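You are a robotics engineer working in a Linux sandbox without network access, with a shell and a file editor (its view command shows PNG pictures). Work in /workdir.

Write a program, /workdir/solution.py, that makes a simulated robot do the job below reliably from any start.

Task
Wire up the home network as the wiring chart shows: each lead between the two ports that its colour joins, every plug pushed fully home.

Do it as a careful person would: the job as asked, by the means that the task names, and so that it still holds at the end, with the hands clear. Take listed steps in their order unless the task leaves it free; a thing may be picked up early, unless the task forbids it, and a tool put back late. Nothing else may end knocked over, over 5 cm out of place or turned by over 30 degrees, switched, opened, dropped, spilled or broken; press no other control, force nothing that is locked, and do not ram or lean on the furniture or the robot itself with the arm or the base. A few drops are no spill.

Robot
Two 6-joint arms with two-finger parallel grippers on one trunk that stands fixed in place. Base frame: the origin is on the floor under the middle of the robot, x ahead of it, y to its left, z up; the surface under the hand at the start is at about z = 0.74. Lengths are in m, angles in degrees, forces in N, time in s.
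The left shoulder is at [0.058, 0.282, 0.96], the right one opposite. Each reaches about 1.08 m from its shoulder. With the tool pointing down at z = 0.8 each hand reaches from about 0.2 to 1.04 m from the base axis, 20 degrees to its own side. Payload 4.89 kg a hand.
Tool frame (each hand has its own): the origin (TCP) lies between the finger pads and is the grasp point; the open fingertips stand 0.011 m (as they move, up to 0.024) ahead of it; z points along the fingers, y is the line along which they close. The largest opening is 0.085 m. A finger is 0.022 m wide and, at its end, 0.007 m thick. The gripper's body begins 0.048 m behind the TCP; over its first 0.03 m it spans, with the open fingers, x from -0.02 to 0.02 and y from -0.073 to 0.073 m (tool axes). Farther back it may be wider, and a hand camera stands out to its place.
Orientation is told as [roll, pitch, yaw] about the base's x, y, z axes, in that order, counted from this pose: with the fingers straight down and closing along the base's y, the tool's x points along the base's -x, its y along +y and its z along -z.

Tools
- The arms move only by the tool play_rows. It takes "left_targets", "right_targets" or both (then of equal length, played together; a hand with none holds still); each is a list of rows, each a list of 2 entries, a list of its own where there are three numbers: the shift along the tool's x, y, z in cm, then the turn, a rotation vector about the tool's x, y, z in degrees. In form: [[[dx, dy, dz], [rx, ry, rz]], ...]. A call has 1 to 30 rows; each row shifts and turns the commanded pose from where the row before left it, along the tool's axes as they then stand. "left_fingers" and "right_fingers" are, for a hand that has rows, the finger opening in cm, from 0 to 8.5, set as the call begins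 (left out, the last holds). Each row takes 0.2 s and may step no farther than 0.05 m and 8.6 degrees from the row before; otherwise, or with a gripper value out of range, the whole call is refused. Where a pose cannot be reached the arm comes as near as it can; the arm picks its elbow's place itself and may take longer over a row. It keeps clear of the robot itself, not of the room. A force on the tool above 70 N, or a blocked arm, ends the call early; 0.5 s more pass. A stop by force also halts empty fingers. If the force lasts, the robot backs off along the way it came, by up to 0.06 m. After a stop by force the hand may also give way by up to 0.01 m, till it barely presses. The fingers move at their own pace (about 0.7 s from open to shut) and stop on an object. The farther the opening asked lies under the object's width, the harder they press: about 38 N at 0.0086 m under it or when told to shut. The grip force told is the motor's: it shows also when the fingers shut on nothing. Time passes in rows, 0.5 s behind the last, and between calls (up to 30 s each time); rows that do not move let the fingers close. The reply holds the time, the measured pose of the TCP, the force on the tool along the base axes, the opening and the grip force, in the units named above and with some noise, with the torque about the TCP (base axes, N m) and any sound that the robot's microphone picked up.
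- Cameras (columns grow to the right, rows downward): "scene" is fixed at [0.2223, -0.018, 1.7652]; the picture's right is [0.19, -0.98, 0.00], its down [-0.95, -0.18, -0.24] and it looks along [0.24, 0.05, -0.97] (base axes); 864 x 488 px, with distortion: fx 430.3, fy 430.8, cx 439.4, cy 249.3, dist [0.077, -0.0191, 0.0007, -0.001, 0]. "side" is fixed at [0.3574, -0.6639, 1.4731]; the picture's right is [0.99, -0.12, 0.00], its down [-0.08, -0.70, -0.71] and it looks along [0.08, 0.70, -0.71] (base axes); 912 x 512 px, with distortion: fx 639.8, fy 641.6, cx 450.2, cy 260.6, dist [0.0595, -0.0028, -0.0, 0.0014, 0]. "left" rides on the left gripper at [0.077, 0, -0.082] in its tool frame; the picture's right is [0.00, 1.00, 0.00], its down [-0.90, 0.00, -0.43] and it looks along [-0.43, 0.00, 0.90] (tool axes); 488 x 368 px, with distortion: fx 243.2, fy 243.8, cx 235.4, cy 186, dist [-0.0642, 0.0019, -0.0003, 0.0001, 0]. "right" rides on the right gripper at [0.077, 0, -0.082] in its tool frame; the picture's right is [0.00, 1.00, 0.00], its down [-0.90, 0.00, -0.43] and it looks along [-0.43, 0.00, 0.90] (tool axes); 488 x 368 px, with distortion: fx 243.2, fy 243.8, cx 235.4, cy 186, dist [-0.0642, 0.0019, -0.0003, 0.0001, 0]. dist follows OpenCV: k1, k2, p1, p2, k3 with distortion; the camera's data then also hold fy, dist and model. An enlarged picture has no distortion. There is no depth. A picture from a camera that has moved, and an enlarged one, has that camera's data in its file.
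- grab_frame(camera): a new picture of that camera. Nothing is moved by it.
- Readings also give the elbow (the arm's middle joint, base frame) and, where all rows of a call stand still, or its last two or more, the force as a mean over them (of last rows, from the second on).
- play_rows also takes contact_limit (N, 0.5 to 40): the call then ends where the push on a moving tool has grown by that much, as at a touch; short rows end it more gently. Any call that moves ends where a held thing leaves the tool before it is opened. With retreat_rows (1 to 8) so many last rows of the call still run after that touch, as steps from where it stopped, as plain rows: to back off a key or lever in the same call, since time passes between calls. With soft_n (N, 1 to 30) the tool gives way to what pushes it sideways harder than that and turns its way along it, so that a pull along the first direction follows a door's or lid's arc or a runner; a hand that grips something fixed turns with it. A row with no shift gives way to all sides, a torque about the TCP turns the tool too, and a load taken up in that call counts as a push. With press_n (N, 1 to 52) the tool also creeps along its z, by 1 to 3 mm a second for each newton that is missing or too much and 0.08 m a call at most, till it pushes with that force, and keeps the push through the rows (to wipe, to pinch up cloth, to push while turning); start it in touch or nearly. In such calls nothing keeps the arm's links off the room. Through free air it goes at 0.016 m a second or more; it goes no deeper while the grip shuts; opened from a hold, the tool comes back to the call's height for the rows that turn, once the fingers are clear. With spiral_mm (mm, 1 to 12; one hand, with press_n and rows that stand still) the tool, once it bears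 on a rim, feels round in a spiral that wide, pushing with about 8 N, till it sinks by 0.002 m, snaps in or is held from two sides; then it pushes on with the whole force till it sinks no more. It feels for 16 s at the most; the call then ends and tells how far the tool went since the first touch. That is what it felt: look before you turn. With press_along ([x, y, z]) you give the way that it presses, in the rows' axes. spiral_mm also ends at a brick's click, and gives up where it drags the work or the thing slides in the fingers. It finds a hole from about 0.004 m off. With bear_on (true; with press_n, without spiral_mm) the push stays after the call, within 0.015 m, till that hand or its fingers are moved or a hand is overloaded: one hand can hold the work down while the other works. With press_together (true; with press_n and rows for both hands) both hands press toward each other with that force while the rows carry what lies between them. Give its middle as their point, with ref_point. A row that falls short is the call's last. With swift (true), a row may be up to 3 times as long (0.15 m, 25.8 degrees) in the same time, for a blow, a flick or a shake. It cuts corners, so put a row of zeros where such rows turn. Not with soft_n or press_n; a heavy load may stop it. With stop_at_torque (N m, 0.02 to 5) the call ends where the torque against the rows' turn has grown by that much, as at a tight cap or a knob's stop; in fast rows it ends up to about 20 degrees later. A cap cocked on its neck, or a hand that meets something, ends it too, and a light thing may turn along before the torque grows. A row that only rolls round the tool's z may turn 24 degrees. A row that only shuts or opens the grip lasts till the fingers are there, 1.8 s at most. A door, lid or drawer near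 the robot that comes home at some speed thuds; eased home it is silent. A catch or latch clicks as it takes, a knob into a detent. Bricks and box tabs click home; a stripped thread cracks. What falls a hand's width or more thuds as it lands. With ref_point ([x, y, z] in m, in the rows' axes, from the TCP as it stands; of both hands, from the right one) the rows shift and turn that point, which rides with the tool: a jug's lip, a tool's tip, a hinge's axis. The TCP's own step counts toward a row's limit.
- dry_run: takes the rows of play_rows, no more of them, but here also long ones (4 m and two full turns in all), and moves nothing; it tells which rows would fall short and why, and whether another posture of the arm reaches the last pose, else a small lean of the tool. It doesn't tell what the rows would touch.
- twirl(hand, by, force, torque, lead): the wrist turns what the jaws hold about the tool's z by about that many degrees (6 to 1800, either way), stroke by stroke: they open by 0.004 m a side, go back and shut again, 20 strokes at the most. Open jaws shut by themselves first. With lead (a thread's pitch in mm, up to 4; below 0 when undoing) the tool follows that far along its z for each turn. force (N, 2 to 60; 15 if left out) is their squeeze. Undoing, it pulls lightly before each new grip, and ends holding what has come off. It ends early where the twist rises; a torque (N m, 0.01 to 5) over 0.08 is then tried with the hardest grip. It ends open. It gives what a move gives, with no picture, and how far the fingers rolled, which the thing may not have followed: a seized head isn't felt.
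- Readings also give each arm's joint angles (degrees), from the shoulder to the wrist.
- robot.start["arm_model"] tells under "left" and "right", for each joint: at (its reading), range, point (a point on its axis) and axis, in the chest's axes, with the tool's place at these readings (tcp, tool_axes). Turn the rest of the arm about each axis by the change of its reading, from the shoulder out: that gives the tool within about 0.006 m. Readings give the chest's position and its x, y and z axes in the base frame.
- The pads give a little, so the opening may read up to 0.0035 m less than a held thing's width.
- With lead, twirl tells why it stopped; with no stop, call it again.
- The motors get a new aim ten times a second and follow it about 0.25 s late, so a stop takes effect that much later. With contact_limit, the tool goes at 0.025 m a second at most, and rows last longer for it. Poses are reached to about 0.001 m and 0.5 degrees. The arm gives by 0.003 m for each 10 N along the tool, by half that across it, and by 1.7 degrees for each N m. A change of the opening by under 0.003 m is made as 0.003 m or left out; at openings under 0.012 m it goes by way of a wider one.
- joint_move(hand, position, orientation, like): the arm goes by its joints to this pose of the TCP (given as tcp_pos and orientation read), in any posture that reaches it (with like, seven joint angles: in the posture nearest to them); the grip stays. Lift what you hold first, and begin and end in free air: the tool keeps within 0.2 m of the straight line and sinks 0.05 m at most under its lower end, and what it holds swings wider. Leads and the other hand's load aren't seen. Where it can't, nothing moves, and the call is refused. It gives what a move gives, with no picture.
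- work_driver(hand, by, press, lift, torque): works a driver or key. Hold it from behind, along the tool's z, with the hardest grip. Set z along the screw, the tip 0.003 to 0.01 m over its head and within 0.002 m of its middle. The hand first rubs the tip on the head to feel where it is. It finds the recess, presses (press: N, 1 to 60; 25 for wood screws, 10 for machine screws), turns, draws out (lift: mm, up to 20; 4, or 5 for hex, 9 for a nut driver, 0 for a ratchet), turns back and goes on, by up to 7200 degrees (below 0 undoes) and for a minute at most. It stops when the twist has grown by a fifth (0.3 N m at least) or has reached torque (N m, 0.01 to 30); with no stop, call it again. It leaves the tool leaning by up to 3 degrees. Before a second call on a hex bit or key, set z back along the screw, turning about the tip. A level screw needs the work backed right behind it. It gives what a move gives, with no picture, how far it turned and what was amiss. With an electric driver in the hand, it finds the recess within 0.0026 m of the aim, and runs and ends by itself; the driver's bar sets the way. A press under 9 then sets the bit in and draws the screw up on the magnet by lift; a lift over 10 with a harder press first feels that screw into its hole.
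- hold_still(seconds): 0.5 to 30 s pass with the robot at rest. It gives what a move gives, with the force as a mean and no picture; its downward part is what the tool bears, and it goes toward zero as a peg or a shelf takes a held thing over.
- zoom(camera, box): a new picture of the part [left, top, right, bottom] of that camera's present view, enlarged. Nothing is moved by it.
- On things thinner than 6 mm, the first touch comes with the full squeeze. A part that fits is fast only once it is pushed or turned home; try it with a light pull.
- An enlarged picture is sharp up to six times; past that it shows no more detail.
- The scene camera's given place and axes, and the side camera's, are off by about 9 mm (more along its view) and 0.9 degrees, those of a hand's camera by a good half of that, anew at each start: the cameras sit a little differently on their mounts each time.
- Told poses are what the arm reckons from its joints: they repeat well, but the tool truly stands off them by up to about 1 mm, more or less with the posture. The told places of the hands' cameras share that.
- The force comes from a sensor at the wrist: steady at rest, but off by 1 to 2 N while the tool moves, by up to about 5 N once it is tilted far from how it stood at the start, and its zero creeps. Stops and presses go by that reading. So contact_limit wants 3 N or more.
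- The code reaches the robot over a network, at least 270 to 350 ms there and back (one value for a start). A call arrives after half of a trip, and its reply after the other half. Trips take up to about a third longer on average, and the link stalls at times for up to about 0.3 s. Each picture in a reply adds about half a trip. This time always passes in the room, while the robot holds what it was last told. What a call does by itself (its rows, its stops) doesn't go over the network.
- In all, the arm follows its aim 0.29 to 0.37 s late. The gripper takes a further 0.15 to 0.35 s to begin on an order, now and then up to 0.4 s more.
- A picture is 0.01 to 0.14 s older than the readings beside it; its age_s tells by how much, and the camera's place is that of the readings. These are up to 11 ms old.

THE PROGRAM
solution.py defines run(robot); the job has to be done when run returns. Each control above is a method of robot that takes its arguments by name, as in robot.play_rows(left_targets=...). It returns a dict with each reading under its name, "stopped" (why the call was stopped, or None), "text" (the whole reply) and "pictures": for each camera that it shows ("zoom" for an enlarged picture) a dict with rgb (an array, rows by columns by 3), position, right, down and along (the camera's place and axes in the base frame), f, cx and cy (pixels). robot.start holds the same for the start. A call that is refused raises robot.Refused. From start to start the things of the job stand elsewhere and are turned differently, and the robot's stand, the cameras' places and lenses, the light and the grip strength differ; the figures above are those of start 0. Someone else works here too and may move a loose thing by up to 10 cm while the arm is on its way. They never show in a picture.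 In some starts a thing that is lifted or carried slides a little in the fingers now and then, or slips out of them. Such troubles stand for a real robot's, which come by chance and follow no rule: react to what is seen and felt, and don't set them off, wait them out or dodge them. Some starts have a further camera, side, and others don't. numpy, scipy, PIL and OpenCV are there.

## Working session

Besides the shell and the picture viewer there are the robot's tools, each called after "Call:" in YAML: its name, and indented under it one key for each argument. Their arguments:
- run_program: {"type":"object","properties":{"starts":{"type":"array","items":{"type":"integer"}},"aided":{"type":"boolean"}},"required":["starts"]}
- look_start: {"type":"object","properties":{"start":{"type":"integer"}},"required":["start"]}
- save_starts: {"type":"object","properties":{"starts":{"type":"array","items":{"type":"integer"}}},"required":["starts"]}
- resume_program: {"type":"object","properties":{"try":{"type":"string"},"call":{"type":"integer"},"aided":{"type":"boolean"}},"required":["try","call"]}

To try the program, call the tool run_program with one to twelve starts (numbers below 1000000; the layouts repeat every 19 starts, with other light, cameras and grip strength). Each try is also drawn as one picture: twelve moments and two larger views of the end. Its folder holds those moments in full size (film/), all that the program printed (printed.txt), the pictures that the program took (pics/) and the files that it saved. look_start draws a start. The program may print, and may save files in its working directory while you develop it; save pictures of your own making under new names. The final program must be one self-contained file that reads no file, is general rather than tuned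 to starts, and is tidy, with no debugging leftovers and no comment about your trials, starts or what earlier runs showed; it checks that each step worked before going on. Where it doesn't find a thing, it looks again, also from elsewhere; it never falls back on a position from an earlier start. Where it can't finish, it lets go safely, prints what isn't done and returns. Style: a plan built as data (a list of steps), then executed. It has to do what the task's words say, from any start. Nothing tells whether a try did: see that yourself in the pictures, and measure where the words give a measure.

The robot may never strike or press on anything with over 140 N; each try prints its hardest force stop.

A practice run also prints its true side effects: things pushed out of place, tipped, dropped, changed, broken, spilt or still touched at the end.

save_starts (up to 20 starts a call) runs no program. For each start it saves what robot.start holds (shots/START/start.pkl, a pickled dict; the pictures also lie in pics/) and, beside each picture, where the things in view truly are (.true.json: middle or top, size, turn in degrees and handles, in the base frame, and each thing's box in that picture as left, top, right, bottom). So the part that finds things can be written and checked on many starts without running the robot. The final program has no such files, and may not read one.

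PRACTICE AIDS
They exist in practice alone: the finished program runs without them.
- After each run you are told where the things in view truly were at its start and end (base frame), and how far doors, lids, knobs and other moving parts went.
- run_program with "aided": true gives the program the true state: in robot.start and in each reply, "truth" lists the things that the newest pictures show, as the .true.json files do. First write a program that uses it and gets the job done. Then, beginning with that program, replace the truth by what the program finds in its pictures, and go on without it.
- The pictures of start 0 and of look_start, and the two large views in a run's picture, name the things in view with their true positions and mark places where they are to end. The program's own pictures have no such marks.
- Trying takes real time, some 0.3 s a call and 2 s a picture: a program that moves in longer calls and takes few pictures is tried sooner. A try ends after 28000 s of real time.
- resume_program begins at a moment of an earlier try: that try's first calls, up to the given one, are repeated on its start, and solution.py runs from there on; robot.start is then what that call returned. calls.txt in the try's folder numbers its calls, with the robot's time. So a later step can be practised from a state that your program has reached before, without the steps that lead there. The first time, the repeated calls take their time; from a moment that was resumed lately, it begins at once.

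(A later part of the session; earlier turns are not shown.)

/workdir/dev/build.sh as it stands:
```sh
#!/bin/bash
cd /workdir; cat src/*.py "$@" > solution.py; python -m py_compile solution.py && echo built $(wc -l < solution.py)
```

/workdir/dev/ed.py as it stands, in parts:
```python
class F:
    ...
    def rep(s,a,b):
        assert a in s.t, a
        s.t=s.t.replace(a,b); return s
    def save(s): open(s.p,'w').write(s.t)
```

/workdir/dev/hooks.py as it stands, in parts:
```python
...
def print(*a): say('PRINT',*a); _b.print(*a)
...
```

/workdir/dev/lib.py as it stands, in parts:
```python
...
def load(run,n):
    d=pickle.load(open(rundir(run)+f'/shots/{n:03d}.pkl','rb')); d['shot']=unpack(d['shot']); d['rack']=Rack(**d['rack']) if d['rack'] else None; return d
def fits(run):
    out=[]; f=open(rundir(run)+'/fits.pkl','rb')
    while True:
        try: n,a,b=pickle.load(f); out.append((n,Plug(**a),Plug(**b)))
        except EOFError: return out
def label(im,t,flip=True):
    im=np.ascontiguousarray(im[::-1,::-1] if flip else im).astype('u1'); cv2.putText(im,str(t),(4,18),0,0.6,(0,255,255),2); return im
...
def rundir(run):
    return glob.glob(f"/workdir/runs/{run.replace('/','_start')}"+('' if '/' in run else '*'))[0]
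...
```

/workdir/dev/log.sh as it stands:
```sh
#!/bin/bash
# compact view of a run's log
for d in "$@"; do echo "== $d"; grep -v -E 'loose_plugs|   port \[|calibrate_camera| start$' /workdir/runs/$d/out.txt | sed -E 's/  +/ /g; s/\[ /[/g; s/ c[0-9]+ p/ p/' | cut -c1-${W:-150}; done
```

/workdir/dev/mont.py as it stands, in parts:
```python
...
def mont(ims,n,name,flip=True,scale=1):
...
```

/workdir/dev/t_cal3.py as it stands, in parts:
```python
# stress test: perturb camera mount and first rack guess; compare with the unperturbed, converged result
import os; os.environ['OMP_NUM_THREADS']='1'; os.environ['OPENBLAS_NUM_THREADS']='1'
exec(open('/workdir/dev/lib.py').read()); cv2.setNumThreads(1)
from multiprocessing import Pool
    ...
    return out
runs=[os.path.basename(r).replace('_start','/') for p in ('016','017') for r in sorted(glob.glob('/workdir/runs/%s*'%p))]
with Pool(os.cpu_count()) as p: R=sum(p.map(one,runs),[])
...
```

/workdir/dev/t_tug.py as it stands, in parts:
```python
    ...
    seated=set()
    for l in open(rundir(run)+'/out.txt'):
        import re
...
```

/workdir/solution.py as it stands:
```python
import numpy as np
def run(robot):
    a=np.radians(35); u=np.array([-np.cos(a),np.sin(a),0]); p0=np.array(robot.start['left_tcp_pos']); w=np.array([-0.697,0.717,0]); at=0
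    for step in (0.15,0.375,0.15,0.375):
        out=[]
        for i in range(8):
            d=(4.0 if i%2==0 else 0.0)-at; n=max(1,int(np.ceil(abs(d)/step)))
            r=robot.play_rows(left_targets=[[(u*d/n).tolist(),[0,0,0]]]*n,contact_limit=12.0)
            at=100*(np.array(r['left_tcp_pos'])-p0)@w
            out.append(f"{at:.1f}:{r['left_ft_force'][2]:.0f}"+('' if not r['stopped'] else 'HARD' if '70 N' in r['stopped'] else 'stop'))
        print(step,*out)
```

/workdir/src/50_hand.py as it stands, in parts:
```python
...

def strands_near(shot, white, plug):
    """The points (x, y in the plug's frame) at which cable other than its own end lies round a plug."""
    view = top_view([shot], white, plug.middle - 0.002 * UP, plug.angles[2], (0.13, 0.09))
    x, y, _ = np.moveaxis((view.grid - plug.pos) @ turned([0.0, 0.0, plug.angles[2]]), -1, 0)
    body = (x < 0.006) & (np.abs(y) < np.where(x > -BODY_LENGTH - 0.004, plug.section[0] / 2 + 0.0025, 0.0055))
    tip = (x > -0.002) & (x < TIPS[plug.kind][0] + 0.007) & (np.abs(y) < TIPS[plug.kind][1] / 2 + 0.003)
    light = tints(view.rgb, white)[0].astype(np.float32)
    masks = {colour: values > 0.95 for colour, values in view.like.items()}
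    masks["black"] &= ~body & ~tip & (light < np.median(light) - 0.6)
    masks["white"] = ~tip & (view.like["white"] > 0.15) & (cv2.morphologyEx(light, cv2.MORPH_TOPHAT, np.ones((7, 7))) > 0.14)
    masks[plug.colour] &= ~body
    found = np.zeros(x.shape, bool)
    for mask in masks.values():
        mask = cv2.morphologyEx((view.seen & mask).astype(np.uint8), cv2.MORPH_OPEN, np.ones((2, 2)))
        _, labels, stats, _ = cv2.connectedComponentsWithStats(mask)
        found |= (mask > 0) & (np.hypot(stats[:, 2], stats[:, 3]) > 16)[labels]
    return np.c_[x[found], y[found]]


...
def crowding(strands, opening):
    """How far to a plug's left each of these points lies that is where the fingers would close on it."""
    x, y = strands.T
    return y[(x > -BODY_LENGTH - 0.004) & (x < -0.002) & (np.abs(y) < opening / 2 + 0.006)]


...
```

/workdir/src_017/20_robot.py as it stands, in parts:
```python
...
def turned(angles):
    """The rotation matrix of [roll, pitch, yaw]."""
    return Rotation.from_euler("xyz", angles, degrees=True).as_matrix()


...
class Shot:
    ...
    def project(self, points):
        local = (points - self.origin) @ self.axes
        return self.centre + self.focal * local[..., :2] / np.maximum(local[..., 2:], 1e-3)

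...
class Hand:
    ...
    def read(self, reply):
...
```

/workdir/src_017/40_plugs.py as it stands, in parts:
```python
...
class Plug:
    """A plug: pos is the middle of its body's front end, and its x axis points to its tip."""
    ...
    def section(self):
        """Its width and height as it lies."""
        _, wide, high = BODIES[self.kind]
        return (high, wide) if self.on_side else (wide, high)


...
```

View /workdir/view/show.png

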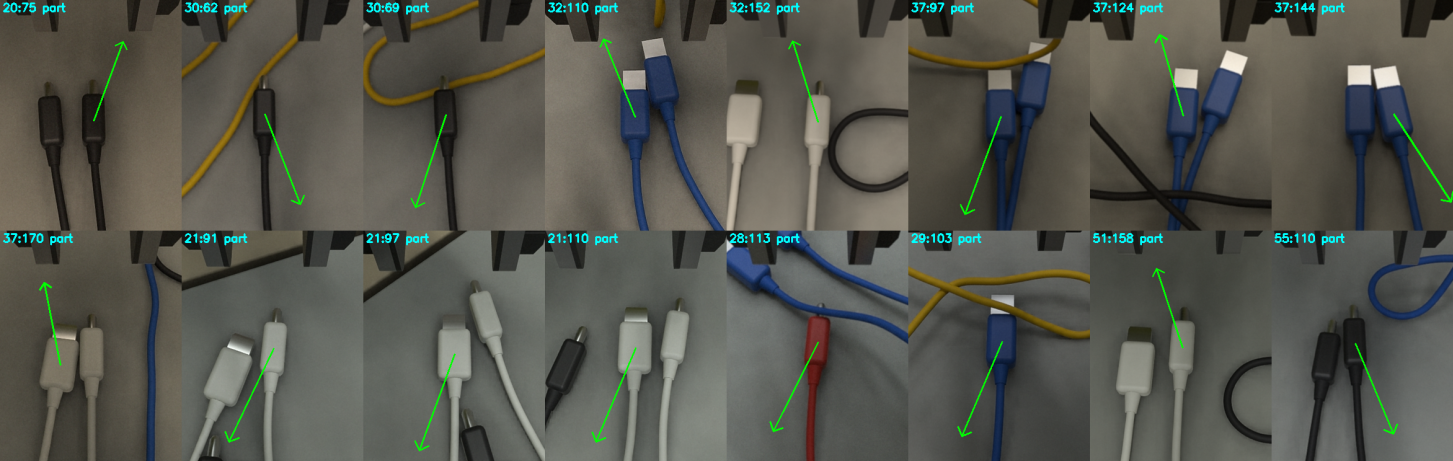

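```bash
cd /workdir && cat > dev/t_white.py <<'E'
import os; os.environ['OMP_NUM_THREADS']='1'; os.environ['OPENBLAS_NUM_THREADS']='1'
exec(open('/workdir/dev/lib.py').read())
old={**globals()}; exec(open('/workdir/src_017/50_hand.py').read(),old)
runs=[os.path.basename(r).replace('_start','/') for p in ('016','017') for r in sorted(glob.glob('/workdir/runs/%s*'%p)) if '017_start22' not in r]
if not os.path.exists('/tmp/ex.pkl'):
    L=[]
    for run in runs:
        F_=fits(run)
        import re
        for l in open(rundir(run)+'/out.txt'):
            m=re.search(r' p(\d+)\] +examine \w+ ->',l)
            if m: L.append((run,int(m[1]),vars([b for k,_,b in F_ if k==int(m[1])][-1])))
    pickle.dump(L,open('/tmp/ex.pkl','wb'))
ims=[]; L=pickle.load(open('/tmp/ex.pkl','rb')); more=0
for run,n,p in L:
    p=Plug(**p); d=load(run,n); op=p.section[0]+0.01
    s0=old['strands_near'](d['shot'],d['white'],p); s1=strands_near(d['shot'],d['white'],p)
    a,b=len(crowding(s0,op)),len(crowding(s1,op))
    if (a>20)!=(b>20) or (run,n) in (('017/21',91),('017/21',97),('017/51',158)):
        im=d['shot'].rgb.astype('u1').copy(); pts=p.pos+np.c_[s1,np.full(len(s1),-0.002)]@turned([0,0,p.angles[2]]).T
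        for u,v in d['shot'].project(pts): cv2.circle(im,(int(u),int(v)),1,(255,0,255),-1)
        h,w=im.shape[:2]; ims.append(label(im[:,w//5:-w//5],f"{run[4:]}:{n} {a}>{b}"))
print(len(L),len(ims)); mont(ims[:24],8,'/workdir/view/show.png',False,0.62)
E
python - <<'E'
exec(open('/workdir/dev/ed.py').read())
F('src/50_hand.py').rep('''    masks["white"] = ~tip & (view.like["white"] > 0.15) & (cv2.morphologyEx(light, cv2.MORPH_TOPHAT, np.ones((7, 7))) > 0.14)
''','''    thin, wide = (cv2.morphologyEx(light, cv2.MORPH_TOPHAT, np.ones((size, size))) for size in (7, 21))
    masks["white"] = ~tip & ((view.like["white"] > 0.15) & (thin > 0.14) | (view.like["white"] > 0.6) & (wide > 0.22))
''').save()
E
python dev/t_white.py
```

```text
360 5
```

View /workdir/view/show.png

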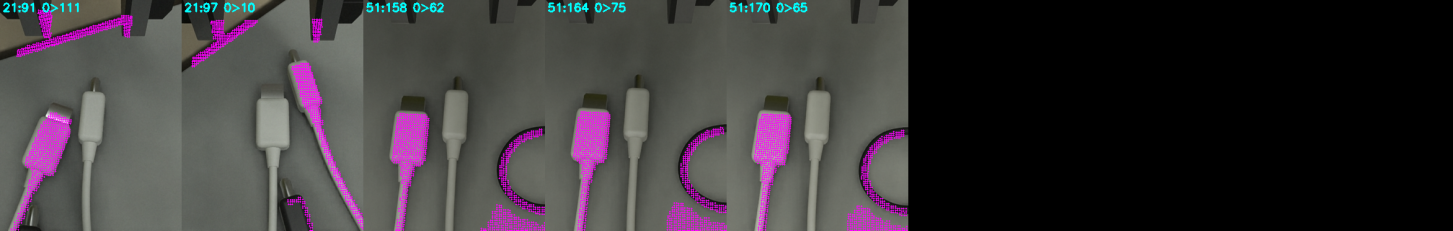

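```bash
cd /workdir && dev/build.sh dev/hooks.py
```

```text
built 1614
```

Call:
run_program:
  starts: [41,40,70,74,48,47,56,38,42,44,46,50]
  aided: false

```text
start 41: the program ran to its end; ended at 1177 s after 498 calls; force stops 0; side effects: none; picture: runs/021_start41/film.png
truly, at the start (base frame, m): black lead middle [0.342, 0.124, 0.744]; black plug middle [0.378, 0.26, 0.746], turned -24.0 degrees; black plug middle [0.415, 0.246, 0.746], turned -25.0 degrees; red lead middle [0.403, 0.007, 0.743]; red plug middle [0.312, -0.105, 0.746], turned 146.0 degrees; red plug middle [0.35, -0.121, 0.746], turned 155.0 degrees; white lead middle [0.37, 0.198, 0.742]; white plug middle [0.271, 0.3, 0.745], turned 35.0 degrees; white plug middle [0.304, 0.323, 0.746], turned 35.0 degrees; blue lead middle [0.393, 0.024, 0.745]; blue plug middle [0.409, -0.124, 0.747], turned -166.0 degrees; blue plug middle [0.446, -0.103, 0.746], turned -171.0 degrees; yellow lead middle [0.525, 0.162, 0.742]; yellow plug middle [0.477, 0.293, 0.746], turned 21.0 degrees; yellow plug middle [0.515, 0.307, 0.746], turned 21.0 degrees; wiring chart middle [0.79, 0.063, 0.948], turned -92.0 degrees
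truly, at the end (base frame, m): black lead middle [0.447, 0.194, 0.761]; black plug middle [0.545, 0.326, 0.786], turned -88.0 degrees; black plug middle [0.545, 0.2, 0.786], turned -90.0 degrees; red lead middle [0.441, 0.118, 0.769]; red plug middle [0.545, 0.155, 0.786], turned 90.0 degrees; red plug middle [0.545, 0.035, 0.786], turned 90.0 degrees; white lead middle [0.494, -0.014, 0.775]; white plug middle [0.544, 0.11, 0.787], turned 90.0 degrees; white plug middle [0.545, -0.17, 0.786], turned -89.0 degrees; blue lead middle [0.455, 0.14, 0.765]; blue plug middle [0.546, -0.008, 0.786], turned -91.0 degrees; blue plug middle [0.546, 0.283, 0.786], turned -90.0 degrees; yellow lead middle [0.442, -0.102, 0.774]; yellow plug middle [0.546, -0.052, 0.786], turned -89.0 degrees; yellow plug middle [0.546, -0.212, 0.786], turned 89.0 degrees
All five leads are wired as the chart shows.

start 40: the program ran to its end; ended at 1224 s after 515 calls; force stops 0; side effects: none; picture: runs/021_start40/film.png
truly, at the start (base frame, m): black lead middle [0.441, 0.008, 0.743]; black plug middle [0.463, 0.148, 0.746], turned -14.0 degrees; black plug middle [0.501, 0.135, 0.746], turned -12.0 degrees; red lead middle [0.361, -0.192, 0.741]; red plug middle [0.387, -0.331, 0.746], turned -161.0 degrees; red plug middle [0.425, -0.318, 0.746], turned -161.0 degrees; white lead middle [0.433, 0.103, 0.744]; white plug middle [0.447, 0.242, 0.745], turned -14.0 degrees; white plug middle [0.486, 0.232, 0.746], turned -14.0 degrees; blue lead middle [0.492, -0.051, 0.743]; blue plug middle [0.507, -0.192, 0.746], turned -167.0 degrees; blue plug middle [0.547, -0.185, 0.746], turned -166.0 degrees; yellow lead middle [0.645, 0.037, 0.742]; yellow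 plug middle [0.623, 0.178, 0.746], turned 1.0 degrees; yellow plug middle [0.663, 0.179, 0.746], turned 1.0 degrees; spacer middle [0.448, -0.391, 0.746], turned 90.0 degrees
truly, at the end (base frame, m): black lead middle [0.57, 0.123, 0.76]; black plug middle [0.695, 0.227, 0.786], turned -90.0 degrees; black plug middle [0.695, 0.1, 0.786], turned -90.0 degrees; red lead middle [0.566, -0.009, 0.765]; red plug middle [0.695, 0.055, 0.786], turned -90.0 degrees; red plug middle [0.695, -0.065, 0.786], turned -90.0 degrees; white lead middle [0.62, -0.137, 0.77]; white plug middle [0.694, 0.009, 0.786], turned -88.0 degrees; white plug middle [0.693, -0.27, 0.787], turned -90.0 degrees; blue lead middle [0.604, 0.037, 0.764]; blue plug middle [0.696, 0.183, 0.786], turned -89.0 degrees; blue plug middle [0.696, -0.108, 0.786], turned -91.0 degrees; yellow lead middle [0.589, -0.208, 0.765]; yellow plug middle [0.696, -0.152, 0.786], turned -89.0 degrees; yellow plug middle [0.696, -0.312, 0.786], turned -90.0 degrees
All five leads are wired as the chart shows.

start 70: the program ran to its end; ended at 1320 s after 549 calls; force stops 0; side effects: none; picture: runs/021_start70/film.png
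truly, at the start (base frame, m): black lead middle [0.423, 0.074, 0.742]; black plug middle [0.362, 0.201, 0.746], turned 17.0 degrees; black plug middle [0.4, 0.213, 0.746], turned 17.0 degrees; red lead middle [0.34, -0.066, 0.743]; red plug middle [0.276, -0.191, 0.746], turned 163.0 degrees; red plug middle [0.314, -0.206, 0.746], turned 161.0 degrees; white lead middle [0.308, 0.008, 0.743]; white plug middle [0.272, 0.144, 0.745], turned 7.0 degrees; white plug middle [0.311, 0.149, 0.746], turned 5.0 degrees; blue lead middle [0.505, -0.152, 0.742]; blue plug middle [0.464, -0.282, 0.746], turned 157.0 degrees; blue plug middle [0.501, -0.297, 0.746], turned 157.0 degrees; yellow lead middle [0.529, 0.087, 0.742]; yellow plug middle [0.506, 0.228, 0.746], turned 1.0 degrees; yellow plug middle [0.546, 0.229, 0.746], turned 1.0 degrees; wiring chart middle [0.789, -0.041, 0.948], turned -91.0 degrees
truly, at the end (base frame, m): black lead middle [0.421, 0.156, 0.759]; black plug middle [0.545, 0.1, 0.786], turned -90.0 degrees; black plug middle [0.545, 0.227, 0.786], turned -90.0 degrees; red lead middle [0.471, -0.042, 0.761]; red plug middle [0.544, -0.065, 0.787], turned -89.0 degrees; red plug middle [0.545, 0.055, 0.786], turned -90.0 degrees; white lead middle [0.469, -0.129, 0.771]; white plug middle [0.544, 0.01, 0.786], turned -89.0 degrees; white plug middle [0.545, -0.27, 0.786], turned -91.0 degrees; blue lead middle [0.47, -0.011, 0.768]; blue plug middle [0.546, 0.183, 0.786], turned -89.0 degrees; blue plug middle [0.546, -0.108, 0.786], turned -90.0 degrees; yellow lead middle [0.483, -0.178, 0.765]; yellow plug middle [0.546, -0.152, 0.786], turned -90.0 degrees; yellow plug middle [0.546, -0.312, 0.786], turned 89.0 degrees
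All five leads are wired as the chart shows.

start 74: the program ran to its end; ended at 2601 s after 1050 calls; force stops 0; side effects: none; picture: runs/021_start74/film.png
truly, at the start (base frame, m): black lead middle [0.477, 0.193, 0.744]; black plug middle [0.402, 0.312, 0.746], turned 21.0 degrees; black plug middle [0.44, 0.33, 0.746], turned 26.0 degrees; red lead middle [0.322, -0.035, 0.742]; red plug middle [0.3, -0.174, 0.746], turned 179.0 degrees; red plug middle [0.34, -0.175, 0.746], turned 179.0 degrees; white lead middle [0.252, 0.217, 0.739]; white plug middle [0.299, 0.35, 0.745], turned -28.0 degrees; white plug middle [0.334, 0.332, 0.746], turned -28.0 degrees; blue lead middle [0.561, 0.028, 0.742]; blue plug middle [0.513, -0.107, 0.746], turned 169.0 degrees; blue plug middle [0.552, -0.115, 0.746], turned 169.0 degrees; yellow lead middle [0.5, 0.228, 0.743]; yellow plug middle [0.555, 0.359, 0.746], turned -30.0 degrees; yellow plug middle [0.59, 0.339, 0.746], turned -31.0 degrees; wiring chart middle [0.839, 0.065, 0.948], turned -90.0 degrees
truly, at the end (base frame, m): black lead middle [0.525, 0.187, 0.774]; black plug middle [0.594, 0.199, 0.786], turned 92.0 degrees; black plug middle [0.595, 0.327, 0.786], turned 91.0 degrees; red lead middle [0.639, 0.11, 0.824]; red plug middle [0.594, 0.155, 0.787], turned -90.0 degrees; red plug middle [0.594, 0.036, 0.787], turned -92.0 degrees; white lead middle [0.459, -0.184, 0.761]; white plug middle [0.54, -0.177, 0.767], turned -90.0 degrees; white plug middle [0.595, -0.17, 0.786], turned 90.0 degrees; blue lead middle [0.518, 0.127, 0.758]; blue plug middle [0.596, 0.283, 0.786], turned -89.0 degrees; blue plug middle [0.596, -0.008, 0.786], turned -91.0 degrees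; yellow lead middle [0.551, -0.044, 0.785]; yellow plug middle [0.596, -0.211, 0.786], turned 88.0 degrees; yellow plug middle [0.596, -0.051, 0.786], turned -92.0 degrees; wiring chart middle [0.839, 0.065, 0.948], turned -90.0 degrees
connect black, battery 12 V: no loose plug where one seemed to lie
connect black, battery 12 V: the cable is not where it seemed to lie
connect black, battery 12 V: no loose plug where one seemed to lie
connect black, battery 12 V: no loose plug where one seemed to lie
connect black, battery 12 V: no loose plug where one seemed to lie
connect black, battery 12 V: no loose plug where one seemed to lie
connect black, battery 12 V: the cable is not where it seemed to lie
connect black, battery 12 V: no loose plug where one seemed to lie
connect white, battery USB: the fingers came down on something
connect white, battery USB: the fingertips did not meet the plug
connect white, battery USB: the plug is not in yet
connect white, battery USB: the plug is not in yet
connect white, battery USB: the plug is not in yet
connect white, battery USB: the plug is not in yet
connect white, battery USB: the plug is not in yet
connect white, battery USB: the plug is not in yet
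connect white, drive POWER: the cable is not where it seemed to lie
connect black, battery 12 V: the plug has moved
connect black, battery 12 V: no loose plug where one seemed to lie
connect white, battery USB: no loose plug where one seemed to lie
connect white, battery USB: no loose plug where one seemed to lie
connect white, battery USB: no loose plug where one seemed to lie
connect white, battery USB: no loose plug where one seemed to lie
connect white, battery USB: there is no way to draw the plug by its cable
connect white, battery USB: no loose plug where one seemed to lie
connect white, battery USB: no loose plug where one seemed to lie
connect white, battery USB: no loose plug where one seemed to lie
dev time limit

start 48: the program ran to its end; ended at 1412 s after 596 calls; force stops 0; side effects: none; picture: runs/021_start48/film.png
truly, at the start (base frame, m): black lead middle [0.494, 0.185, 0.744]; black plug middle [0.449, 0.318, 0.746], turned 12.0 degrees; black plug middle [0.487, 0.327, 0.746], turned 10.0 degrees; red lead middle [0.35, -0.012, 0.742]; red plug middle [0.38, -0.15, 0.746], turned -160.0 degrees; red plug middle [0.418, -0.136, 0.746], turned -160.0 degrees; white lead middle [0.431, 0.223, 0.742]; white plug middle [0.345, 0.338, 0.745], turned 31.0 degrees; white plug middle [0.377, 0.351, 0.746], turned 27.0 degrees; blue lead middle [0.608, -0.015, 0.742]; blue plug middle [0.577, -0.16, 0.746], turned 178.0 degrees; blue plug middle [0.617, -0.152, 0.746], turned 169.0 degrees; yellow lead middle [0.603, 0.12, 0.744]; yellow plug middle [0.589, 0.26, 0.746], turned -5.0 degrees; yellow plug middle [0.629, 0.263, 0.746], turned -2.0 degrees; folded red t-shirt middle [0.494, 0.561, 0.792], turned -90.0 degrees
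truly, at the end (base frame, m): black lead middle [0.545, 0.218, 0.763]; black plug middle [0.645, 0.2, 0.786], turned -90.0 degrees; black plug middle [0.645, 0.327, 0.786], turned -90.0 degrees; red lead middle [0.516, 0.092, 0.765]; red plug middle [0.645, 0.155, 0.786], turned -90.0 degrees; red plug middle [0.645, 0.035, 0.786], turned -90.0 degrees; white lead middle [0.562, -0.035, 0.773]; white plug middle [0.644, 0.11, 0.786], turned -88.0 degrees; white plug middle [0.645, -0.17, 0.785], turned -90.0 degrees; blue lead middle [0.549, 0.136, 0.766]; blue plug middle [0.646, -0.008, 0.786], turned 89.0 degrees; blue plug middle [0.646, 0.283, 0.786], turned 90.0 degrees; yellow lead middle [0.541, -0.114, 0.763]; yellow plug middle [0.646, -0.052, 0.786], turned -90.0 degrees; yellow plug middle [0.646, -0.212, 0.786], turned -90.0 degrees
All five leads are wired as the chart shows.

start 47: the program ran to its end; ended at 1306 s after 552 calls; force stops 0; side effects: none; picture: runs/021_start47/film.png
truly, at the start (base frame, m): black lead middle [0.499, 0.079, 0.742]; black plug middle [0.418, 0.195, 0.746], turned 27.0 degrees; black plug middle [0.454, 0.213, 0.746], turned 27.0 degrees; red lead middle [0.468, -0.078, 0.743]; red plug middle [0.444, -0.217, 0.746], turned 178.0 degrees; red plug middle [0.484, -0.219, 0.746], turned 178.0 degrees; white lead middle [0.374, -0.009, 0.742]; white plug middle [0.297, 0.11, 0.745], turned 25.0 degrees; white plug middle [0.333, 0.127, 0.746], turned 25.0 degrees; blue lead middle [0.445, -0.162, 0.767]; blue plug middle [0.461, -0.293, 0.746], turned -165.0 degrees; blue plug middle [0.5, -0.283, 0.746], turned -166.0 degrees; yellow lead middle [0.596, 0.089, 0.788]; yellow plug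 middle [0.531, 0.192, 0.746], turned 23.0 degrees; yellow plug middle [0.568, 0.207, 0.746], turned 23.0 degrees; wiring chart middle [0.834, -0.038, 0.948], turned -91.0 degrees
truly, at the end (base frame, m): black lead middle [0.47, 0.155, 0.761]; black plug middle [0.595, 0.1, 0.786], turned -90.0 degrees; black plug middle [0.595, 0.227, 0.786], turned -90.0 degrees; red lead middle [0.468, 0.005, 0.76]; red plug middle [0.594, 0.055, 0.786], turned -90.0 degrees; red plug middle [0.595, -0.065, 0.786], turned -90.0 degrees; white lead middle [0.476, -0.128, 0.764]; white plug middle [0.594, 0.01, 0.786], turned -90.0 degrees; white plug middle [0.595, -0.27, 0.786], turned -91.0 degrees; blue lead middle [0.499, 0.031, 0.782]; blue plug middle [0.596, 0.183, 0.786], turned -90.0 degrees; blue plug middle [0.596, -0.108, 0.786], turned -90.0 degrees; yellow lead middle [0.588, -0.207, 0.78]; yellow plug middle [0.596, -0.152, 0.786], turned -90.0 degrees; yellow plug middle [0.596, -0.312, 0.786], turned -90.0 degrees
connect red, battery 9 V: the fingers shut on nothing
All five leads are wired as the chart shows.

start 56: the program ran to its end; ended at 1520 s after 641 calls; force stops 0; side effects: none; picture: runs/021_start56/film.png
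truly, at the start (base frame, m): black lead middle [0.468, 0.174, 0.744]; black plug middle [0.376, 0.282, 0.746], turned 32.0 degrees; black plug middle [0.41, 0.303, 0.746], turned 32.0 degrees; red lead middle [0.234, -0.028, 0.742]; red plug middle [0.259, -0.167, 0.746], turned -162.0 degrees; red plug middle [0.298, -0.156, 0.746], turned -160.0 degrees; white lead middle [0.286, 0.107, 0.742]; white plug middle [0.291, 0.248, 0.745], turned -11.0 degrees; white plug middle [0.33, 0.24, 0.746], turned -11.0 degrees; blue lead middle [0.474, 0.026, 0.742]; blue plug middle [0.442, -0.114, 0.746], turned 175.0 degrees; blue plug middle [0.482, -0.117, 0.746], turned 175.0 degrees; yellow lead middle [0.53, 0.124, 0.745]; yellow plug middle [0.498, 0.252, 0.746], turned 23.0 degrees; yellow plug middle [0.535, 0.269, 0.746], turned 24.0 degrees; wiring chart middle [0.791, 0.071, 0.948], turned -89.0 degrees
truly, at the end (base frame, m): black lead middle [0.425, 0.247, 0.759]; black plug middle [0.545, 0.2, 0.786], turned -90.0 degrees; black plug middle [0.545, 0.327, 0.786], turned -89.0 degrees; red lead middle [0.416, 0.092, 0.765]; red plug middle [0.545, 0.155, 0.786], turned -90.0 degrees; red plug middle [0.545, 0.035, 0.786], turned -90.0 degrees; white lead middle [0.465, -0.038, 0.775]; white plug middle [0.544, 0.11, 0.786], turned -88.0 degrees; white plug middle [0.545, -0.17, 0.786], turned -91.0 degrees; blue lead middle [0.448, 0.137, 0.764]; blue plug middle [0.546, 0.283, 0.786], turned -90.0 degrees; blue plug middle [0.546, -0.008, 0.786], turned -91.0 degrees; yellow lead middle [0.504, -0.091, 0.771]; yellow plug middle [0.546, -0.052, 0.786], turned -90.0 degrees; yellow plug middle [0.546, -0.212, 0.786], turned -90.0 degrees
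All five leads are wired as the chart shows.

start 38: the program ran to its end; ended at 1355 s after 564 calls; force stops 0; side effects: none; picture: runs/021_start38/film.png
truly, at the start (base frame, m): black lead middle [0.382, 0.101, 0.742]; black plug middle [0.42, 0.237, 0.746], turned -24.0 degrees; black plug middle [0.456, 0.221, 0.746], turned -24.0 degrees; red lead middle [0.402, -0.049, 0.744]; red plug middle [0.347, -0.18, 0.746], turned 163.0 degrees; red plug middle [0.383, -0.187, 0.746], turned 170.0 degrees; white lead middle [0.273, 0.115, 0.742]; white plug middle [0.302, 0.253, 0.745], turned -20.0 degrees; white plug middle [0.34, 0.239, 0.746], turned -20.0 degrees; blue lead middle [0.454, -0.152, 0.742]; blue plug middle [0.518, -0.28, 0.746], turned -146.0 degrees; blue plug middle [0.551, -0.256, 0.746], turned -146.0 degrees; yellow lead middle [0.568, 0.095, 0.742]; yellow plug middle [0.561, 0.234, 0.746], turned 4.0 degrees; yellow plug middle [0.601, 0.236, 0.746], turned 4.0 degrees; wiring chart middle [0.839, 0.015, 0.948], turned -90.0 degrees
truly, at the end (base frame, m): black lead middle [0.468, 0.213, 0.761]; black plug middle [0.595, 0.15, 0.786], turned -90.0 degrees; black plug middle [0.595, 0.277, 0.786], turned -90.0 degrees; red lead middle [0.467, 0.04, 0.761]; red plug middle [0.595, 0.105, 0.786], turned -90.0 degrees; red plug middle [0.595, -0.015, 0.786], turned -91.0 degrees; white lead middle [0.529, -0.091, 0.772]; white plug middle [0.594, 0.06, 0.786], turned -88.0 degrees; white plug middle [0.595, -0.22, 0.786], turned -90.0 degrees; blue lead middle [0.503, 0.086, 0.757]; blue plug middle [0.596, 0.233, 0.786], turned -90.0 degrees; blue plug middle [0.596, -0.058, 0.786], turned -91.0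 degrees; yellow lead middle [0.495, -0.152, 0.766]; yellow plug middle [0.596, -0.102, 0.786], turned -89.0 degrees; yellow plug middle [0.596, -0.262, 0.786], turned -91.0 degrees
connect blue, modem LAN: the lead is caught
All five leads are wired as the chart shows.

start 42: the program ran to its end; ended at 1188 s after 513 calls; force stops 0; side effects: none; picture: runs/021_start42/film.png
truly, at the start (base frame, m): black lead middle [0.397, 0.149, 0.742]; black plug middle [0.425, 0.288, 0.746], turned -19.0 degrees; black plug middle [0.462, 0.275, 0.746], turned -19.0 degrees; red lead middle [0.374, -0.025, 0.744]; red plug middle [0.338, -0.161, 0.746], turned 174.0 degrees; red plug middle [0.377, -0.166, 0.746], turned 174.0 degrees; white lead middle [0.328, 0.163, 0.742]; white plug middle [0.339, 0.304, 0.745], turned -13.0 degrees; white plug middle [0.378, 0.296, 0.746], turned -13.0 degrees; blue lead middle [0.523, -0.143, 0.742]; blue plug middle [0.431, -0.252, 0.746], turned 148.0 degrees; blue plug middle [0.464, -0.273, 0.746], turned 148.0 degrees; yellow lead middle [0.538, 0.049, 0.742]; yellow plug middle [0.502, 0.178, 0.746], turned 23.0 degrees; yellow plug middle [0.538, 0.194, 0.746], turned 23.0 degrees; wiring chart middle [0.839, 0.015, 0.948], turned -90.0 degrees
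truly, at the end (base frame, m): black lead middle [0.46, 0.211, 0.767]; black plug middle [0.595, 0.15, 0.786], turned 90.0 degrees; black plug middle [0.595, 0.277, 0.786], turned 90.0 degrees; red lead middle [0.466, 0.04, 0.761]; red plug middle [0.595, 0.105, 0.786], turned -90.0 degrees; red plug middle [0.595, -0.015, 0.786], turned -90.0 degrees; white lead middle [0.48, -0.084, 0.764]; white plug middle [0.594, 0.06, 0.787], turned -90.0 degrees; white plug middle [0.595, -0.22, 0.786], turned -90.0 degrees; blue lead middle [0.496, 0.085, 0.763]; blue plug middle [0.596, 0.233, 0.786], turned -90.0 degrees; blue plug middle [0.596, -0.058, 0.786], turned -91.0 degrees; yellow lead middle [0.532, -0.141, 0.768]; yellow plug middle [0.596, -0.262, 0.786], turned 90.0 degrees; yellow plug middle [0.596, -0.102, 0.786], turned -90.0 degrees
connect black, battery 12 V: no loose plug where one seemed to lie
All five leads are wired as the chart shows.

start 44: the program ran to its end; ended at 1247 s after 529 calls; force stops 0; side effects: none; picture: runs/021_start44/film.png
truly, at the start (base frame, m): black lead middle [0.453, 0.135, 0.742]; black plug middle [0.448, 0.276, 0.746], turned -6.0 degrees; black plug middle [0.487, 0.272, 0.746], turned -6.0 degrees; red lead middle [0.318, -0.142, 0.742]; red plug middle [0.361, -0.276, 0.746], turned -154.0 degrees; red plug middle [0.397, -0.259, 0.746], turned -154.0 degrees; white lead middle [0.348, 0.108, 0.742]; white plug middle [0.339, 0.248, 0.745], turned -5.0 degrees; white plug middle [0.379, 0.246, 0.746], turned -5.0 degrees; blue lead middle [0.552, -0.003, 0.742]; blue plug middle [0.533, -0.146, 0.746], turned 179.0 degrees; blue plug middle [0.573, -0.143, 0.746], turned -180.0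 degrees; yellow lead middle [0.58, 0.173, 0.743]; yellow plug middle [0.556, 0.313, 0.746], turned 1.0 degrees; yellow plug middle [0.596, 0.316, 0.746], turned 3.0 degrees; folded red t-shirt middle [0.494, 0.511, 0.792], turned -90.0 degrees
truly, at the end (base frame, m): black lead middle [0.517, 0.215, 0.762]; black plug middle [0.645, 0.15, 0.786], turned -90.0 degrees; black plug middle [0.645, 0.277, 0.786], turned -90.0 degrees; red lead middle [0.516, 0.043, 0.765]; red plug middle [0.645, 0.105, 0.786], turned -90.0 degrees; red plug middle [0.645, -0.015, 0.786], turned -90.0 degrees; white lead middle [0.57, -0.086, 0.773]; white plug middle [0.644, 0.06, 0.786], turned -89.0 degrees; white plug middle [0.645, -0.22, 0.786], turned -90.0 degrees; blue lead middle [0.573, 0.117, 0.76]; blue plug middle [0.646, -0.058, 0.786], turned -90.0 degrees; blue plug middle [0.646, 0.233, 0.786], turned -90.0 degrees; yellow lead middle [0.54, -0.154, 0.763]; yellow plug middle [0.646, -0.102, 0.786], turned -89.0 degrees; yellow plug middle [0.646, -0.262, 0.786], turned -90.0 degrees
All five leads are wired as the chart shows.

start 46: the program ran to its end; ended at 1542 s after 645 calls; force stops 0; side effects: none; picture: runs/021_start46/film.png
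truly, at the start (base frame, m): black lead middle [0.521, 0.223, 0.743]; black plug middle [0.477, 0.358, 0.746], turned 10.0 degrees; black plug middle [0.517, 0.365, 0.746], turned 10.0 degrees; red lead middle [0.475, 0.051, 0.743]; red plug middle [0.413, -0.076, 0.746], turned 162.0 degrees; red plug middle [0.452, -0.088, 0.746], turned 163.0 degrees; white lead middle [0.362, 0.211, 0.742]; white plug middle [0.396, 0.348, 0.745], turned -22.0 degrees; white plug middle [0.433, 0.334, 0.746], turned -22.0 degrees; blue lead middle [0.607, 0.067, 0.742]; blue plug middle [0.543, -0.055, 0.746], turned 152.0 degrees; blue plug middle [0.578, -0.075, 0.746], turned 152.0 degrees; yellow lead middle [0.621, 0.24, 0.744]; yellow plug middle [0.582, 0.372, 0.746], turned 18.0 degrees; yellow plug middle [0.62, 0.384, 0.746], turned 18.0 degrees; folded red t-shirt middle [0.494, 0.611, 0.792], turned -90.0 degrees
truly, at the end (base frame, m): black lead middle [0.532, 0.285, 0.762]; black plug middle [0.644, 0.25, 0.786], turned -91.0 degrees; black plug middle [0.645, 0.377, 0.786], turned -90.0 degrees; red lead middle [0.53, 0.178, 0.762]; red plug middle [0.645, 0.205, 0.786], turned -90.0 degrees; red plug middle [0.645, 0.085, 0.786], turned -91.0 degrees; white lead middle [0.56, 0.014, 0.772]; white plug middle [0.644, 0.159, 0.786], turned -89.0 degrees; white plug middle [0.645, -0.12, 0.786], turned -90.0 degrees; blue lead middle [0.617, 0.221, 0.768]; blue plug middle [0.646, 0.333, 0.786], turned 90.0 degrees; blue plug middle [0.646, 0.042, 0.786], turned -91.0 degrees; yellow lead middle [0.566, -0.031, 0.768]; yellow plug middle [0.646, -0.002, 0.786], turned -89.0 degrees; yellow plug middle [0.646, -0.162, 0.786], turned -91.0 degrees
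connect blue, modem LAN: the fingers came down on something
All five leads are wired as the chart shows.

start 50: the program ran to its end; ended at 1268 s after 534 calls; force stops 0; side effects: none; picture: runs/021_start50/film.png
truly, at the start (base frame, m): black lead middle [0.426, 0.162, 0.743]; black plug middle [0.427, 0.304, 0.746], turned -9.0 degrees; black plug middle [0.466, 0.297, 0.746], turned -11.0 degrees; red lead middle [0.304, -0.021, 0.742]; red plug middle [0.277, -0.16, 0.746], turned 177.0 degrees; red plug middle [0.317, -0.162, 0.746], turned 177.0 degrees; white lead middle [0.268, 0.11, 0.742]; white plug middle [0.323, 0.24, 0.745], turned -31.0 degrees; white plug middle [0.357, 0.22, 0.746], turned -31.0 degrees; blue lead middle [0.478, -0.03, 0.743]; blue plug middle [0.539, -0.159, 0.746], turned -148.0 degrees; blue plug middle [0.572, -0.138, 0.746], turned -145.0 degrees; yellow lead middle [0.56, 0.22, 0.742]; yellow plug middle [0.527, 0.355, 0.746], turned 15.0 degrees; yellow plug middle [0.566, 0.365, 0.746], turned 15.0 degrees; wiring chart middle [0.841, 0.072, 0.948], turned -89.0 degrees
truly, at the end (base frame, m): black lead middle [0.491, 0.235, 0.757]; black plug middle [0.595, 0.2, 0.786], turned -90.0 degrees; black plug middle [0.595, 0.327, 0.786], turned -90.0 degrees; red lead middle [0.466, 0.092, 0.764]; red plug middle [0.595, 0.155, 0.786], turned -90.0 degrees; red plug middle [0.595, 0.035, 0.786], turned -91.0 degrees; white lead middle [0.51, -0.033, 0.77]; white plug middle [0.594, 0.11, 0.786], turned -90.0 degrees; white plug middle [0.595, -0.17, 0.786], turned -91.0 degrees; blue lead middle [0.517, 0.15, 0.766]; blue plug middle [0.596, 0.283, 0.785], turned -90.0 degrees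; blue plug middle [0.596, -0.007, 0.786], turned -90.0 degrees; yellow lead middle [0.501, -0.104, 0.759]; yellow plug middle [0.596, -0.052, 0.786], turned -88.0 degrees; yellow plug middle [0.596, -0.212, 0.786], turned -91.0 degrees
connect blue, modem LAN: the fingers came down on something
All five leads are wired as the chart shows.
```

```bash
cd /workdir; W=135 dev/log.sh 021_start74 | grep -v -E 'measure_grip|push dy|PRINT|next_to_clear|cable width' | head -120
```

```text
== 021_start74
[104 p24] wiring_plan -> ((clear_ports blue) (connect blue router WAN) (connect blue modem LAN) (clear_ports yellow) (connect yellow ro
[125 p30] examine left -> <yellow lan [555.1 357.6 746.7] [-1.5 -0. 59.8] s0.99> no truth
[137 p30] stop at [558.9 357. 777.3] [0.5 -0.2 0.5] w 0.0
[158 p30] slide left [0.558 0.358 0.777] [0. 0. -0.035] [-0.095 0. -0. ] -> None 
[181 p36] examine left -> <yellow lan [589.6 337.3 746.7] [-2.6 -0. 59.1] s0.97> no truth
[192 p36] stop at [591.4 337.6 777. ] [0.2 -0.4 1.2] w 0.0
[214 p36] slide left [0.591 0.337 0.777] [0. 0. -0.035] [-0.095 0. -0. ] -> None 
[236 p42] examine left -> <blue lan [514.3 -104.8 746.7] [3.4 0. -100.8] s0.89> no truth
[242 p42] drift [-2.7 -0.2 1.3]
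[250 p42] stop at [518.7 -105.2 777.3] [0.1 -0.3 0.5] w 0.0
[264 p42] slide left [0.517 -0.105 0.777] [0. 0. -0.035] [-0.055 0. -0. ] -> None 
[287 p48] examine left -> <blue lan [553.5 -112.8 746.7] [4.1 -0. -100.9] s0.84> no truth
[300 p48] stop at [556.4 -114. 777.4] [0.4 -0.5 0.5] w 0.0
[316 p48] slide left [0.557 -0.113 0.777] [0. 0. -0.035] [-0.059 0. -0. ] -> None 
[343 p58] examine left -> <blue lan [493.9 -112.5 746.7] [3.7 -0. -104.8] s0.93> no truth
[355 p59] pick left -> <grip [14.62 0. -19.42] p-0.2 roll0> w 0.0154 z 25.9 s0.98 no truth
[391 p60] insert left router WAN -> True 
[393 p61] plug_in_port left blue router WAN -> <blue lan [595.4 -7.9 786.2] [0. -0. -0.6] s0.89> gap -0.3
[412 p67] examine left -> <blue lan [463.6 -96.7 746.7] [1.8 0. -110.2] s0.95> no truth
[424 p68] pick left -> <grip [13.56 0. -18.13] p-0.3 roll0> w 0.0147 z 24.7 s1.00 no truth
[462 p69] STOP stopped in row 2 (left hand): it sank and bears again, or is held from two sides; the commanded pose is now the measured
[462 p69] stop at [588.6 283.3 804.8] [-1.4 -0.9 -0.2] w 0.0147
[462 p69] feel_for_port left -> False [588.6 283.3 804.8] [-1.4 -0.9 -0.2] left joints allow a turn about the tool's z of: [170.0, -170
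[476 p69] insert left modem LAN -> True 
[478 p70] plug_in_port left blue modem LAN -> <blue lan [595.8 283. 786.2] [0. -0.1 0.3] s0.92> gap -0.5
[505 p80] examine left -> <yellow lan [497.8 347.2 746.7] [-1.3 -0. 90.6] s0.96> no truth
[505 p80] moves ['part']
[515 p80] stop at [498.3 347.1 777.1] [0.2 -0.8 0.5] w 0.0
[530 p80] slide left [0.498 0.347 0.777] [0. 0. 90.612] [-0.017 -0.047 0. ] -> None 
[550 p86] examine left -> <yellow lan [497.8 334.4 746.7] [-3.3 -0. 97.2] s0.91> no truth
[564 p87] pick left -> <grip [14.26 0. -19.91] p-0.5 roll0> w 0.0154 z 27.7 s0.92 no truth
[588 p88] drift [1.4 -0.5 2.6]
[610 p88] insert left router LAN 1 -> True 
[612 p89] plug_in_port left yellow router LAN 1 -> <yellow lan [595.7 -52.3 786.2] [-0. -0. 0.1] s0.81> gap -0.6
[631 p95] examine left -> <yellow lan [462.4 373.3 747.7] [90.7 -0. 86.9] s0.95> no truth
[644 p96] pick left -> <grip [14.78 -0. -18.68] p-0.1 roll90> w 0.0131 z 26.2 s0.90 no truth
[666 p96] put_down left -55.0000 -> None 
[686 p102] examine left -> <yellow lan [447. 370.9 746.7] [3.7 -0. 47.4] s0.95> no truth
[698 p103] pick left -> <grip [13.68 0. -18.25] p-0.9 roll0> w 0.0147 z 25.1 s0.77 no truth
[731 p104] drift [3.1 -0.1 0.8]
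[753 p104] insert left drive LAN -> True 
[754 p105] plug_in_port left yellow drive LAN -> <yellow lan [596. -212.2 786.2] [-0. -0.1 -0. ] s0.76> gap -1.0
[781 p115] examine left -> <black barrel [405.4 180.1 746.2] [0.9 0. 96.3] s0.70> no truth
[793 p116] pick left -> <grip [15.24 0. -19.02] p0.2 roll0> w 0.0122 z 24.8 s0.99 no truth
[834 p117] insert left modem POWER -> True 
[836 p118] plug_in_port left black modem POWER -> <black barrel [595.4 327.5 786.2] [0. 0.1 -0.3] s0.89> gap -0.0
[855 p124] examine left <black barrel [510.5 152.9 747.2] [0. 0. -110.] s0.70> SETBACK no loose plug where one seemed to lie
[878 p130] examine left -> <black barrel [507.9 72.8 767.3] [-0.5 -1.7 82.8] s0.46> no truth
[878 p130] moves ['tug', 'fetch']
[895 p131] tug left black <hold [545. -165.] away -82 len 0.268> [0.468 -0.19 0.782] [0. 0. -82.199] SETBACK the cable is not where it 
[916 p137] examine left <black barrel [511.5 155.9 747.2] [0. 0. -110.] s0.69> SETBACK no loose plug where one seemed to lie
[939 p143] examine left <black barrel [517.4 82.9 747.2] [0. 0. 90.] s0.64> SETBACK no loose plug where one seemed to lie
[962 p149] examine left <black barrel [513.5 183.9 747.2] [0. 0. 100.] s0.63> SETBACK no loose plug where one seemed to lie
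[985 p155] examine left <black barrel [517.4 63.9 747.2] [0. 0. -90.] s0.61> SETBACK no loose plug where one seemed to lie
[1008 p161] examine left -> <black barrel [521.8 219.8 769.4] [-3.6 -0.8 71.9] s0.46> no truth
[1008 p161] moves ['tug', 'fetch']
[1024 p162] tug left black <hold [514. 23.] away -69 len 0.198> [0.468 -0.051 0.782] [0. 0. -69.095] SETBACK the cable is not where it 
[1044 p168] examine left <black barrel [511.5 155.9 747.2] [0. 0. -110.] s0.70> SETBACK no loose plug where one seemed to lie
[1074 p178] examine left -> <red barrel [341.3 -174.4 746.2] [-0.7 -0. -90.5] s0.97> no truth
[1077 p178] drift [1.2 -0.7 3.1]
[1084 p178] stop at [341. -173.4 764.7] [0.4 -0.9 0.7] w 0.0221
[1088 p179] pick left -> <grip [14.02 0. -18.84] p-0.1 roll0> w 0.0122 z 24.9 s1.00 no truth
[1130 p180] insert left router POWER -> True 
[1132 p181] plug_in_port left red router POWER -> <red barrel [594.7 35.2 786.2] [0. -0. -0.1] s0.99> gap 0.4
[1165 p187] examine right -> <red barrel [304. -159.8 745.9] [-3.1 -0. -99.8] s0.96> no truth
[1177 p188] pick right -> <grip [14.97 0. -18.04] p-0.2 roll0> w 0.0122 z 24.2 s1.00 no truth
[1225 p189] insert right battery 9 V -> True 
[1227 p190] plug_in_port right red battery 9 V -> <red barrel [594. 155.1 785.9] [-0. -0. -0.2] s0.86> gap -0.7
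[1254 p200] examine right -> <white usb [297.5 349.9 744.9] [-1.1 0. -116.5] s0.60> no truth
[1262 p200] REACH right hand out of reach, approached as far as the arm can: row 13 (row 13: the arm would meet the other arm; short by
[1262 p200] stop at [299.5 351.1 865.7] [0.4 0.7 -0.4] w 0.0349
[1271 p201] pick right -> <grip [14.12 -0. -19.8 ] p-0.1 roll0> w 0.0173 z 24.9 s0.75 no truth
[1295 p202] port None
[1323 p202] feel_for_port right -> False [586.4 107.7 805.9] [-8.2 4.8 4.9] right joints allow a turn about the tool's z of: [140.0, -2
[1328 p204] port None
[1328 p204] drift [2.8 -2.4 -3.2]
[1345 p204] STOP stopped in row 2 (right hand): it sank and bears again, or is held from two sides; the commanded pose is now the measu
[1345 p204] stop at [587.3 108.3 806.5] [-2. 0.4 -1. ] w 0.0166
[1345 p204] feel_for_port right -> False [587.3 108.3 806.5] [-2. 0.4 -1. ] right joints allow a turn about the tool's z of: [140.0, -2
[1352 p206] port None
[1379 p206] feel_for_port right -> False [587.8 106.1 806.8] [-9.4 6. 0. ] right joints allow a turn about the tool's z of: [140.0, -20
[1385 p207] insert right battery USB -> False 
[1402 p207] drift [3.6 -0.2 -2.7]
[1415 p207] put_down right 0.0000 -> None 
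[1424 p210] plug_in_port right white battery USB -> None 
[1443 p216] examine right -> <white usb [353.3 339. 752.8] [106.9 14.9 41. ] s0.93> no truth
[1456 p217] pick right -> <grip [13.45 0. -21.96] p14.1 roll90> w 0.0099 z 31.7 s0.75 no truth
[1478 p217] put_down right 55.0000 -> None 
[1498 p223] examine right -> <white usb [353.5 353.6 753.8] [99.1 16.6 36.4] s0.85> no truth
[1498 p223] moves ['part']
[1510 p223] stop at [354.2 353.9 782.3] [0.9 0.4 1.1] w 0.0
[1512 p223] stop at [353.4 353.7 782.1] [0.3 0.3 1.8] w 0.0
[1516 p223] slide right [0.353 0.354 0.786] [0. 0. 36.438] [-0.048 -0.014 0. ] -> None 
[1536 p229] examine right -> <white usb [355.4 352.2 748.4] [120.7 0. 37.8] s0.82> no truth
[1536 p229] moves ['tug', 'fetch']
[1565 p230] tug right white <hold [337. 274.] away -82 len 0.088> [0.3 0.175 0.782] [0. 0. 72.71] -> None 
[1585 p236] examine right -> <white usb [350. 282.4 748.4] [122.9 0. 33.3] s0.78> no truth
[1585 p236] moves ['tug', 'fetch']
[1612 p237] tug right white <hold [308. 232.] away -111 len 0.068> [0.256 0.155 0.782] [0. 0. 53.724] -> None 
[1646 p243] examine left -> <white barrel [302.2 222.2 746.2] [0.1 -0. 55.1] s0.97> no truth
[1655 p243] stop at [301.7 219.6 784.2] [-0.1 -1.1 1.1] w 0.0221
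[1656 p243] pick left <white barrel [302.2 222.2 746.2] [0.1 -0. 55.1] s0.97> SETBACK the fingers came down on something
[1680 p249] examine left -> <white usb [309.3 203.6 748.7] [123.2 0. 31.5] s0.90> no truth
[1680 p249] moves ['part']
[1691 p249] slide left <white usb [309.3 203.6 748.7] [123.2 0. 31.5] s0.90> [0.309 0.204 0.781] [0. 0. 31.488] [0.049 0.01 0. ] SETBAC
[1717 p255] examine left -> <white usb [311.4 200. 748.7] [123.4 0. 26.7] s0.93> no truth
[1717 p255] moves ['tug', 'fetch']
[1731 p256] stop at [273.7 11.5 764.5] [0.4 -0.5 0.2] w 0.0128
[1752 p256] tug left white <hold [275. 13.] away -57 len 0.213> [0.284 -0.213 0.782] [0. 0. -93.74] -> None 
[1773 p262] examine left -> <white barrel [308.4 -51.8 752.7] [11. -1.4 41.3] s0.62> no truth
[1773 p262] moves ['tug', 'fetch']
[1803 p263] tug left white <hold [287. -116.] away -86 len 0.073> [0.274 -0.222 0.782] [0. 0. -101.594] -> None 
[1823 p269] examine left -> <white barrel [309.8 -122.5 753. ] [11.7 -1.5 41.9] s0.64> no truth
[1823 p269] moves ['tug', 'fetch']
[1836 p270] pick left -> <grip [13.92 0. -19.25] p-1.5 roll90> w 0.0099 z 32.4 s0.44 no truth
[1858 p270] put_down left 55.0000 -> None 
[1877 p276] examine left -> <white usb [319.5 -103.8 751.8] [113.5 5. 20.6] s0.89> no truth
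[1877 p276] moves ['part']
[1888 p276] stop at [318.8 -104.6 783.4] [0.1 -0.2 -0.3] w 0.0
```

```bash
cd /workdir && cat dev/surv.py; python dev/surv.py 021/74 0 12 3
```

```text
# usage: surv.py run [first [count [stride]]] : all surveys of a run
exec(open('/workdir/dev/lib.py').read())
run=sys.argv[1]; first=int(sys.argv[2]) if len(sys.argv)>2 else 0; count=int(sys.argv[3]) if len(sys.argv)>3 else 16; stride=int(sys.argv[4]) if len(sys.argv)>4 else 1
ns=[];k=0
for f in sorted(glob.glob(rundir(run)+'/shots/*.pkl')):
    n=int(f[-7:-4]); d=pickle.load(open(f,'rb'))
    k=k+1 if d['by'] in('<listcomp>','survey') and d['rack'] else 0
    if k and k%4==0 and n>=first: ns.append(n)
print(ns)
mont([survey_im(run,n) for n in ns[::stride][:count]],4,'/workdir/view/show.png',False,0.8)
[24, 28, 34, 40, 46, 52, 56, 65, 74, 78, 84, 93, 100, 109, 113, 122, 128, 135, 141, 147, 153, 159, 166, 172, 176, 185, 194, 198, 214, 221, 227, 234, 241, 247, 253, 260, 267, 274, 280, 287, 298, 304, 311, 317, 324, 334, 340, 346, 352, 358, 362, 368, 374, 389]
```

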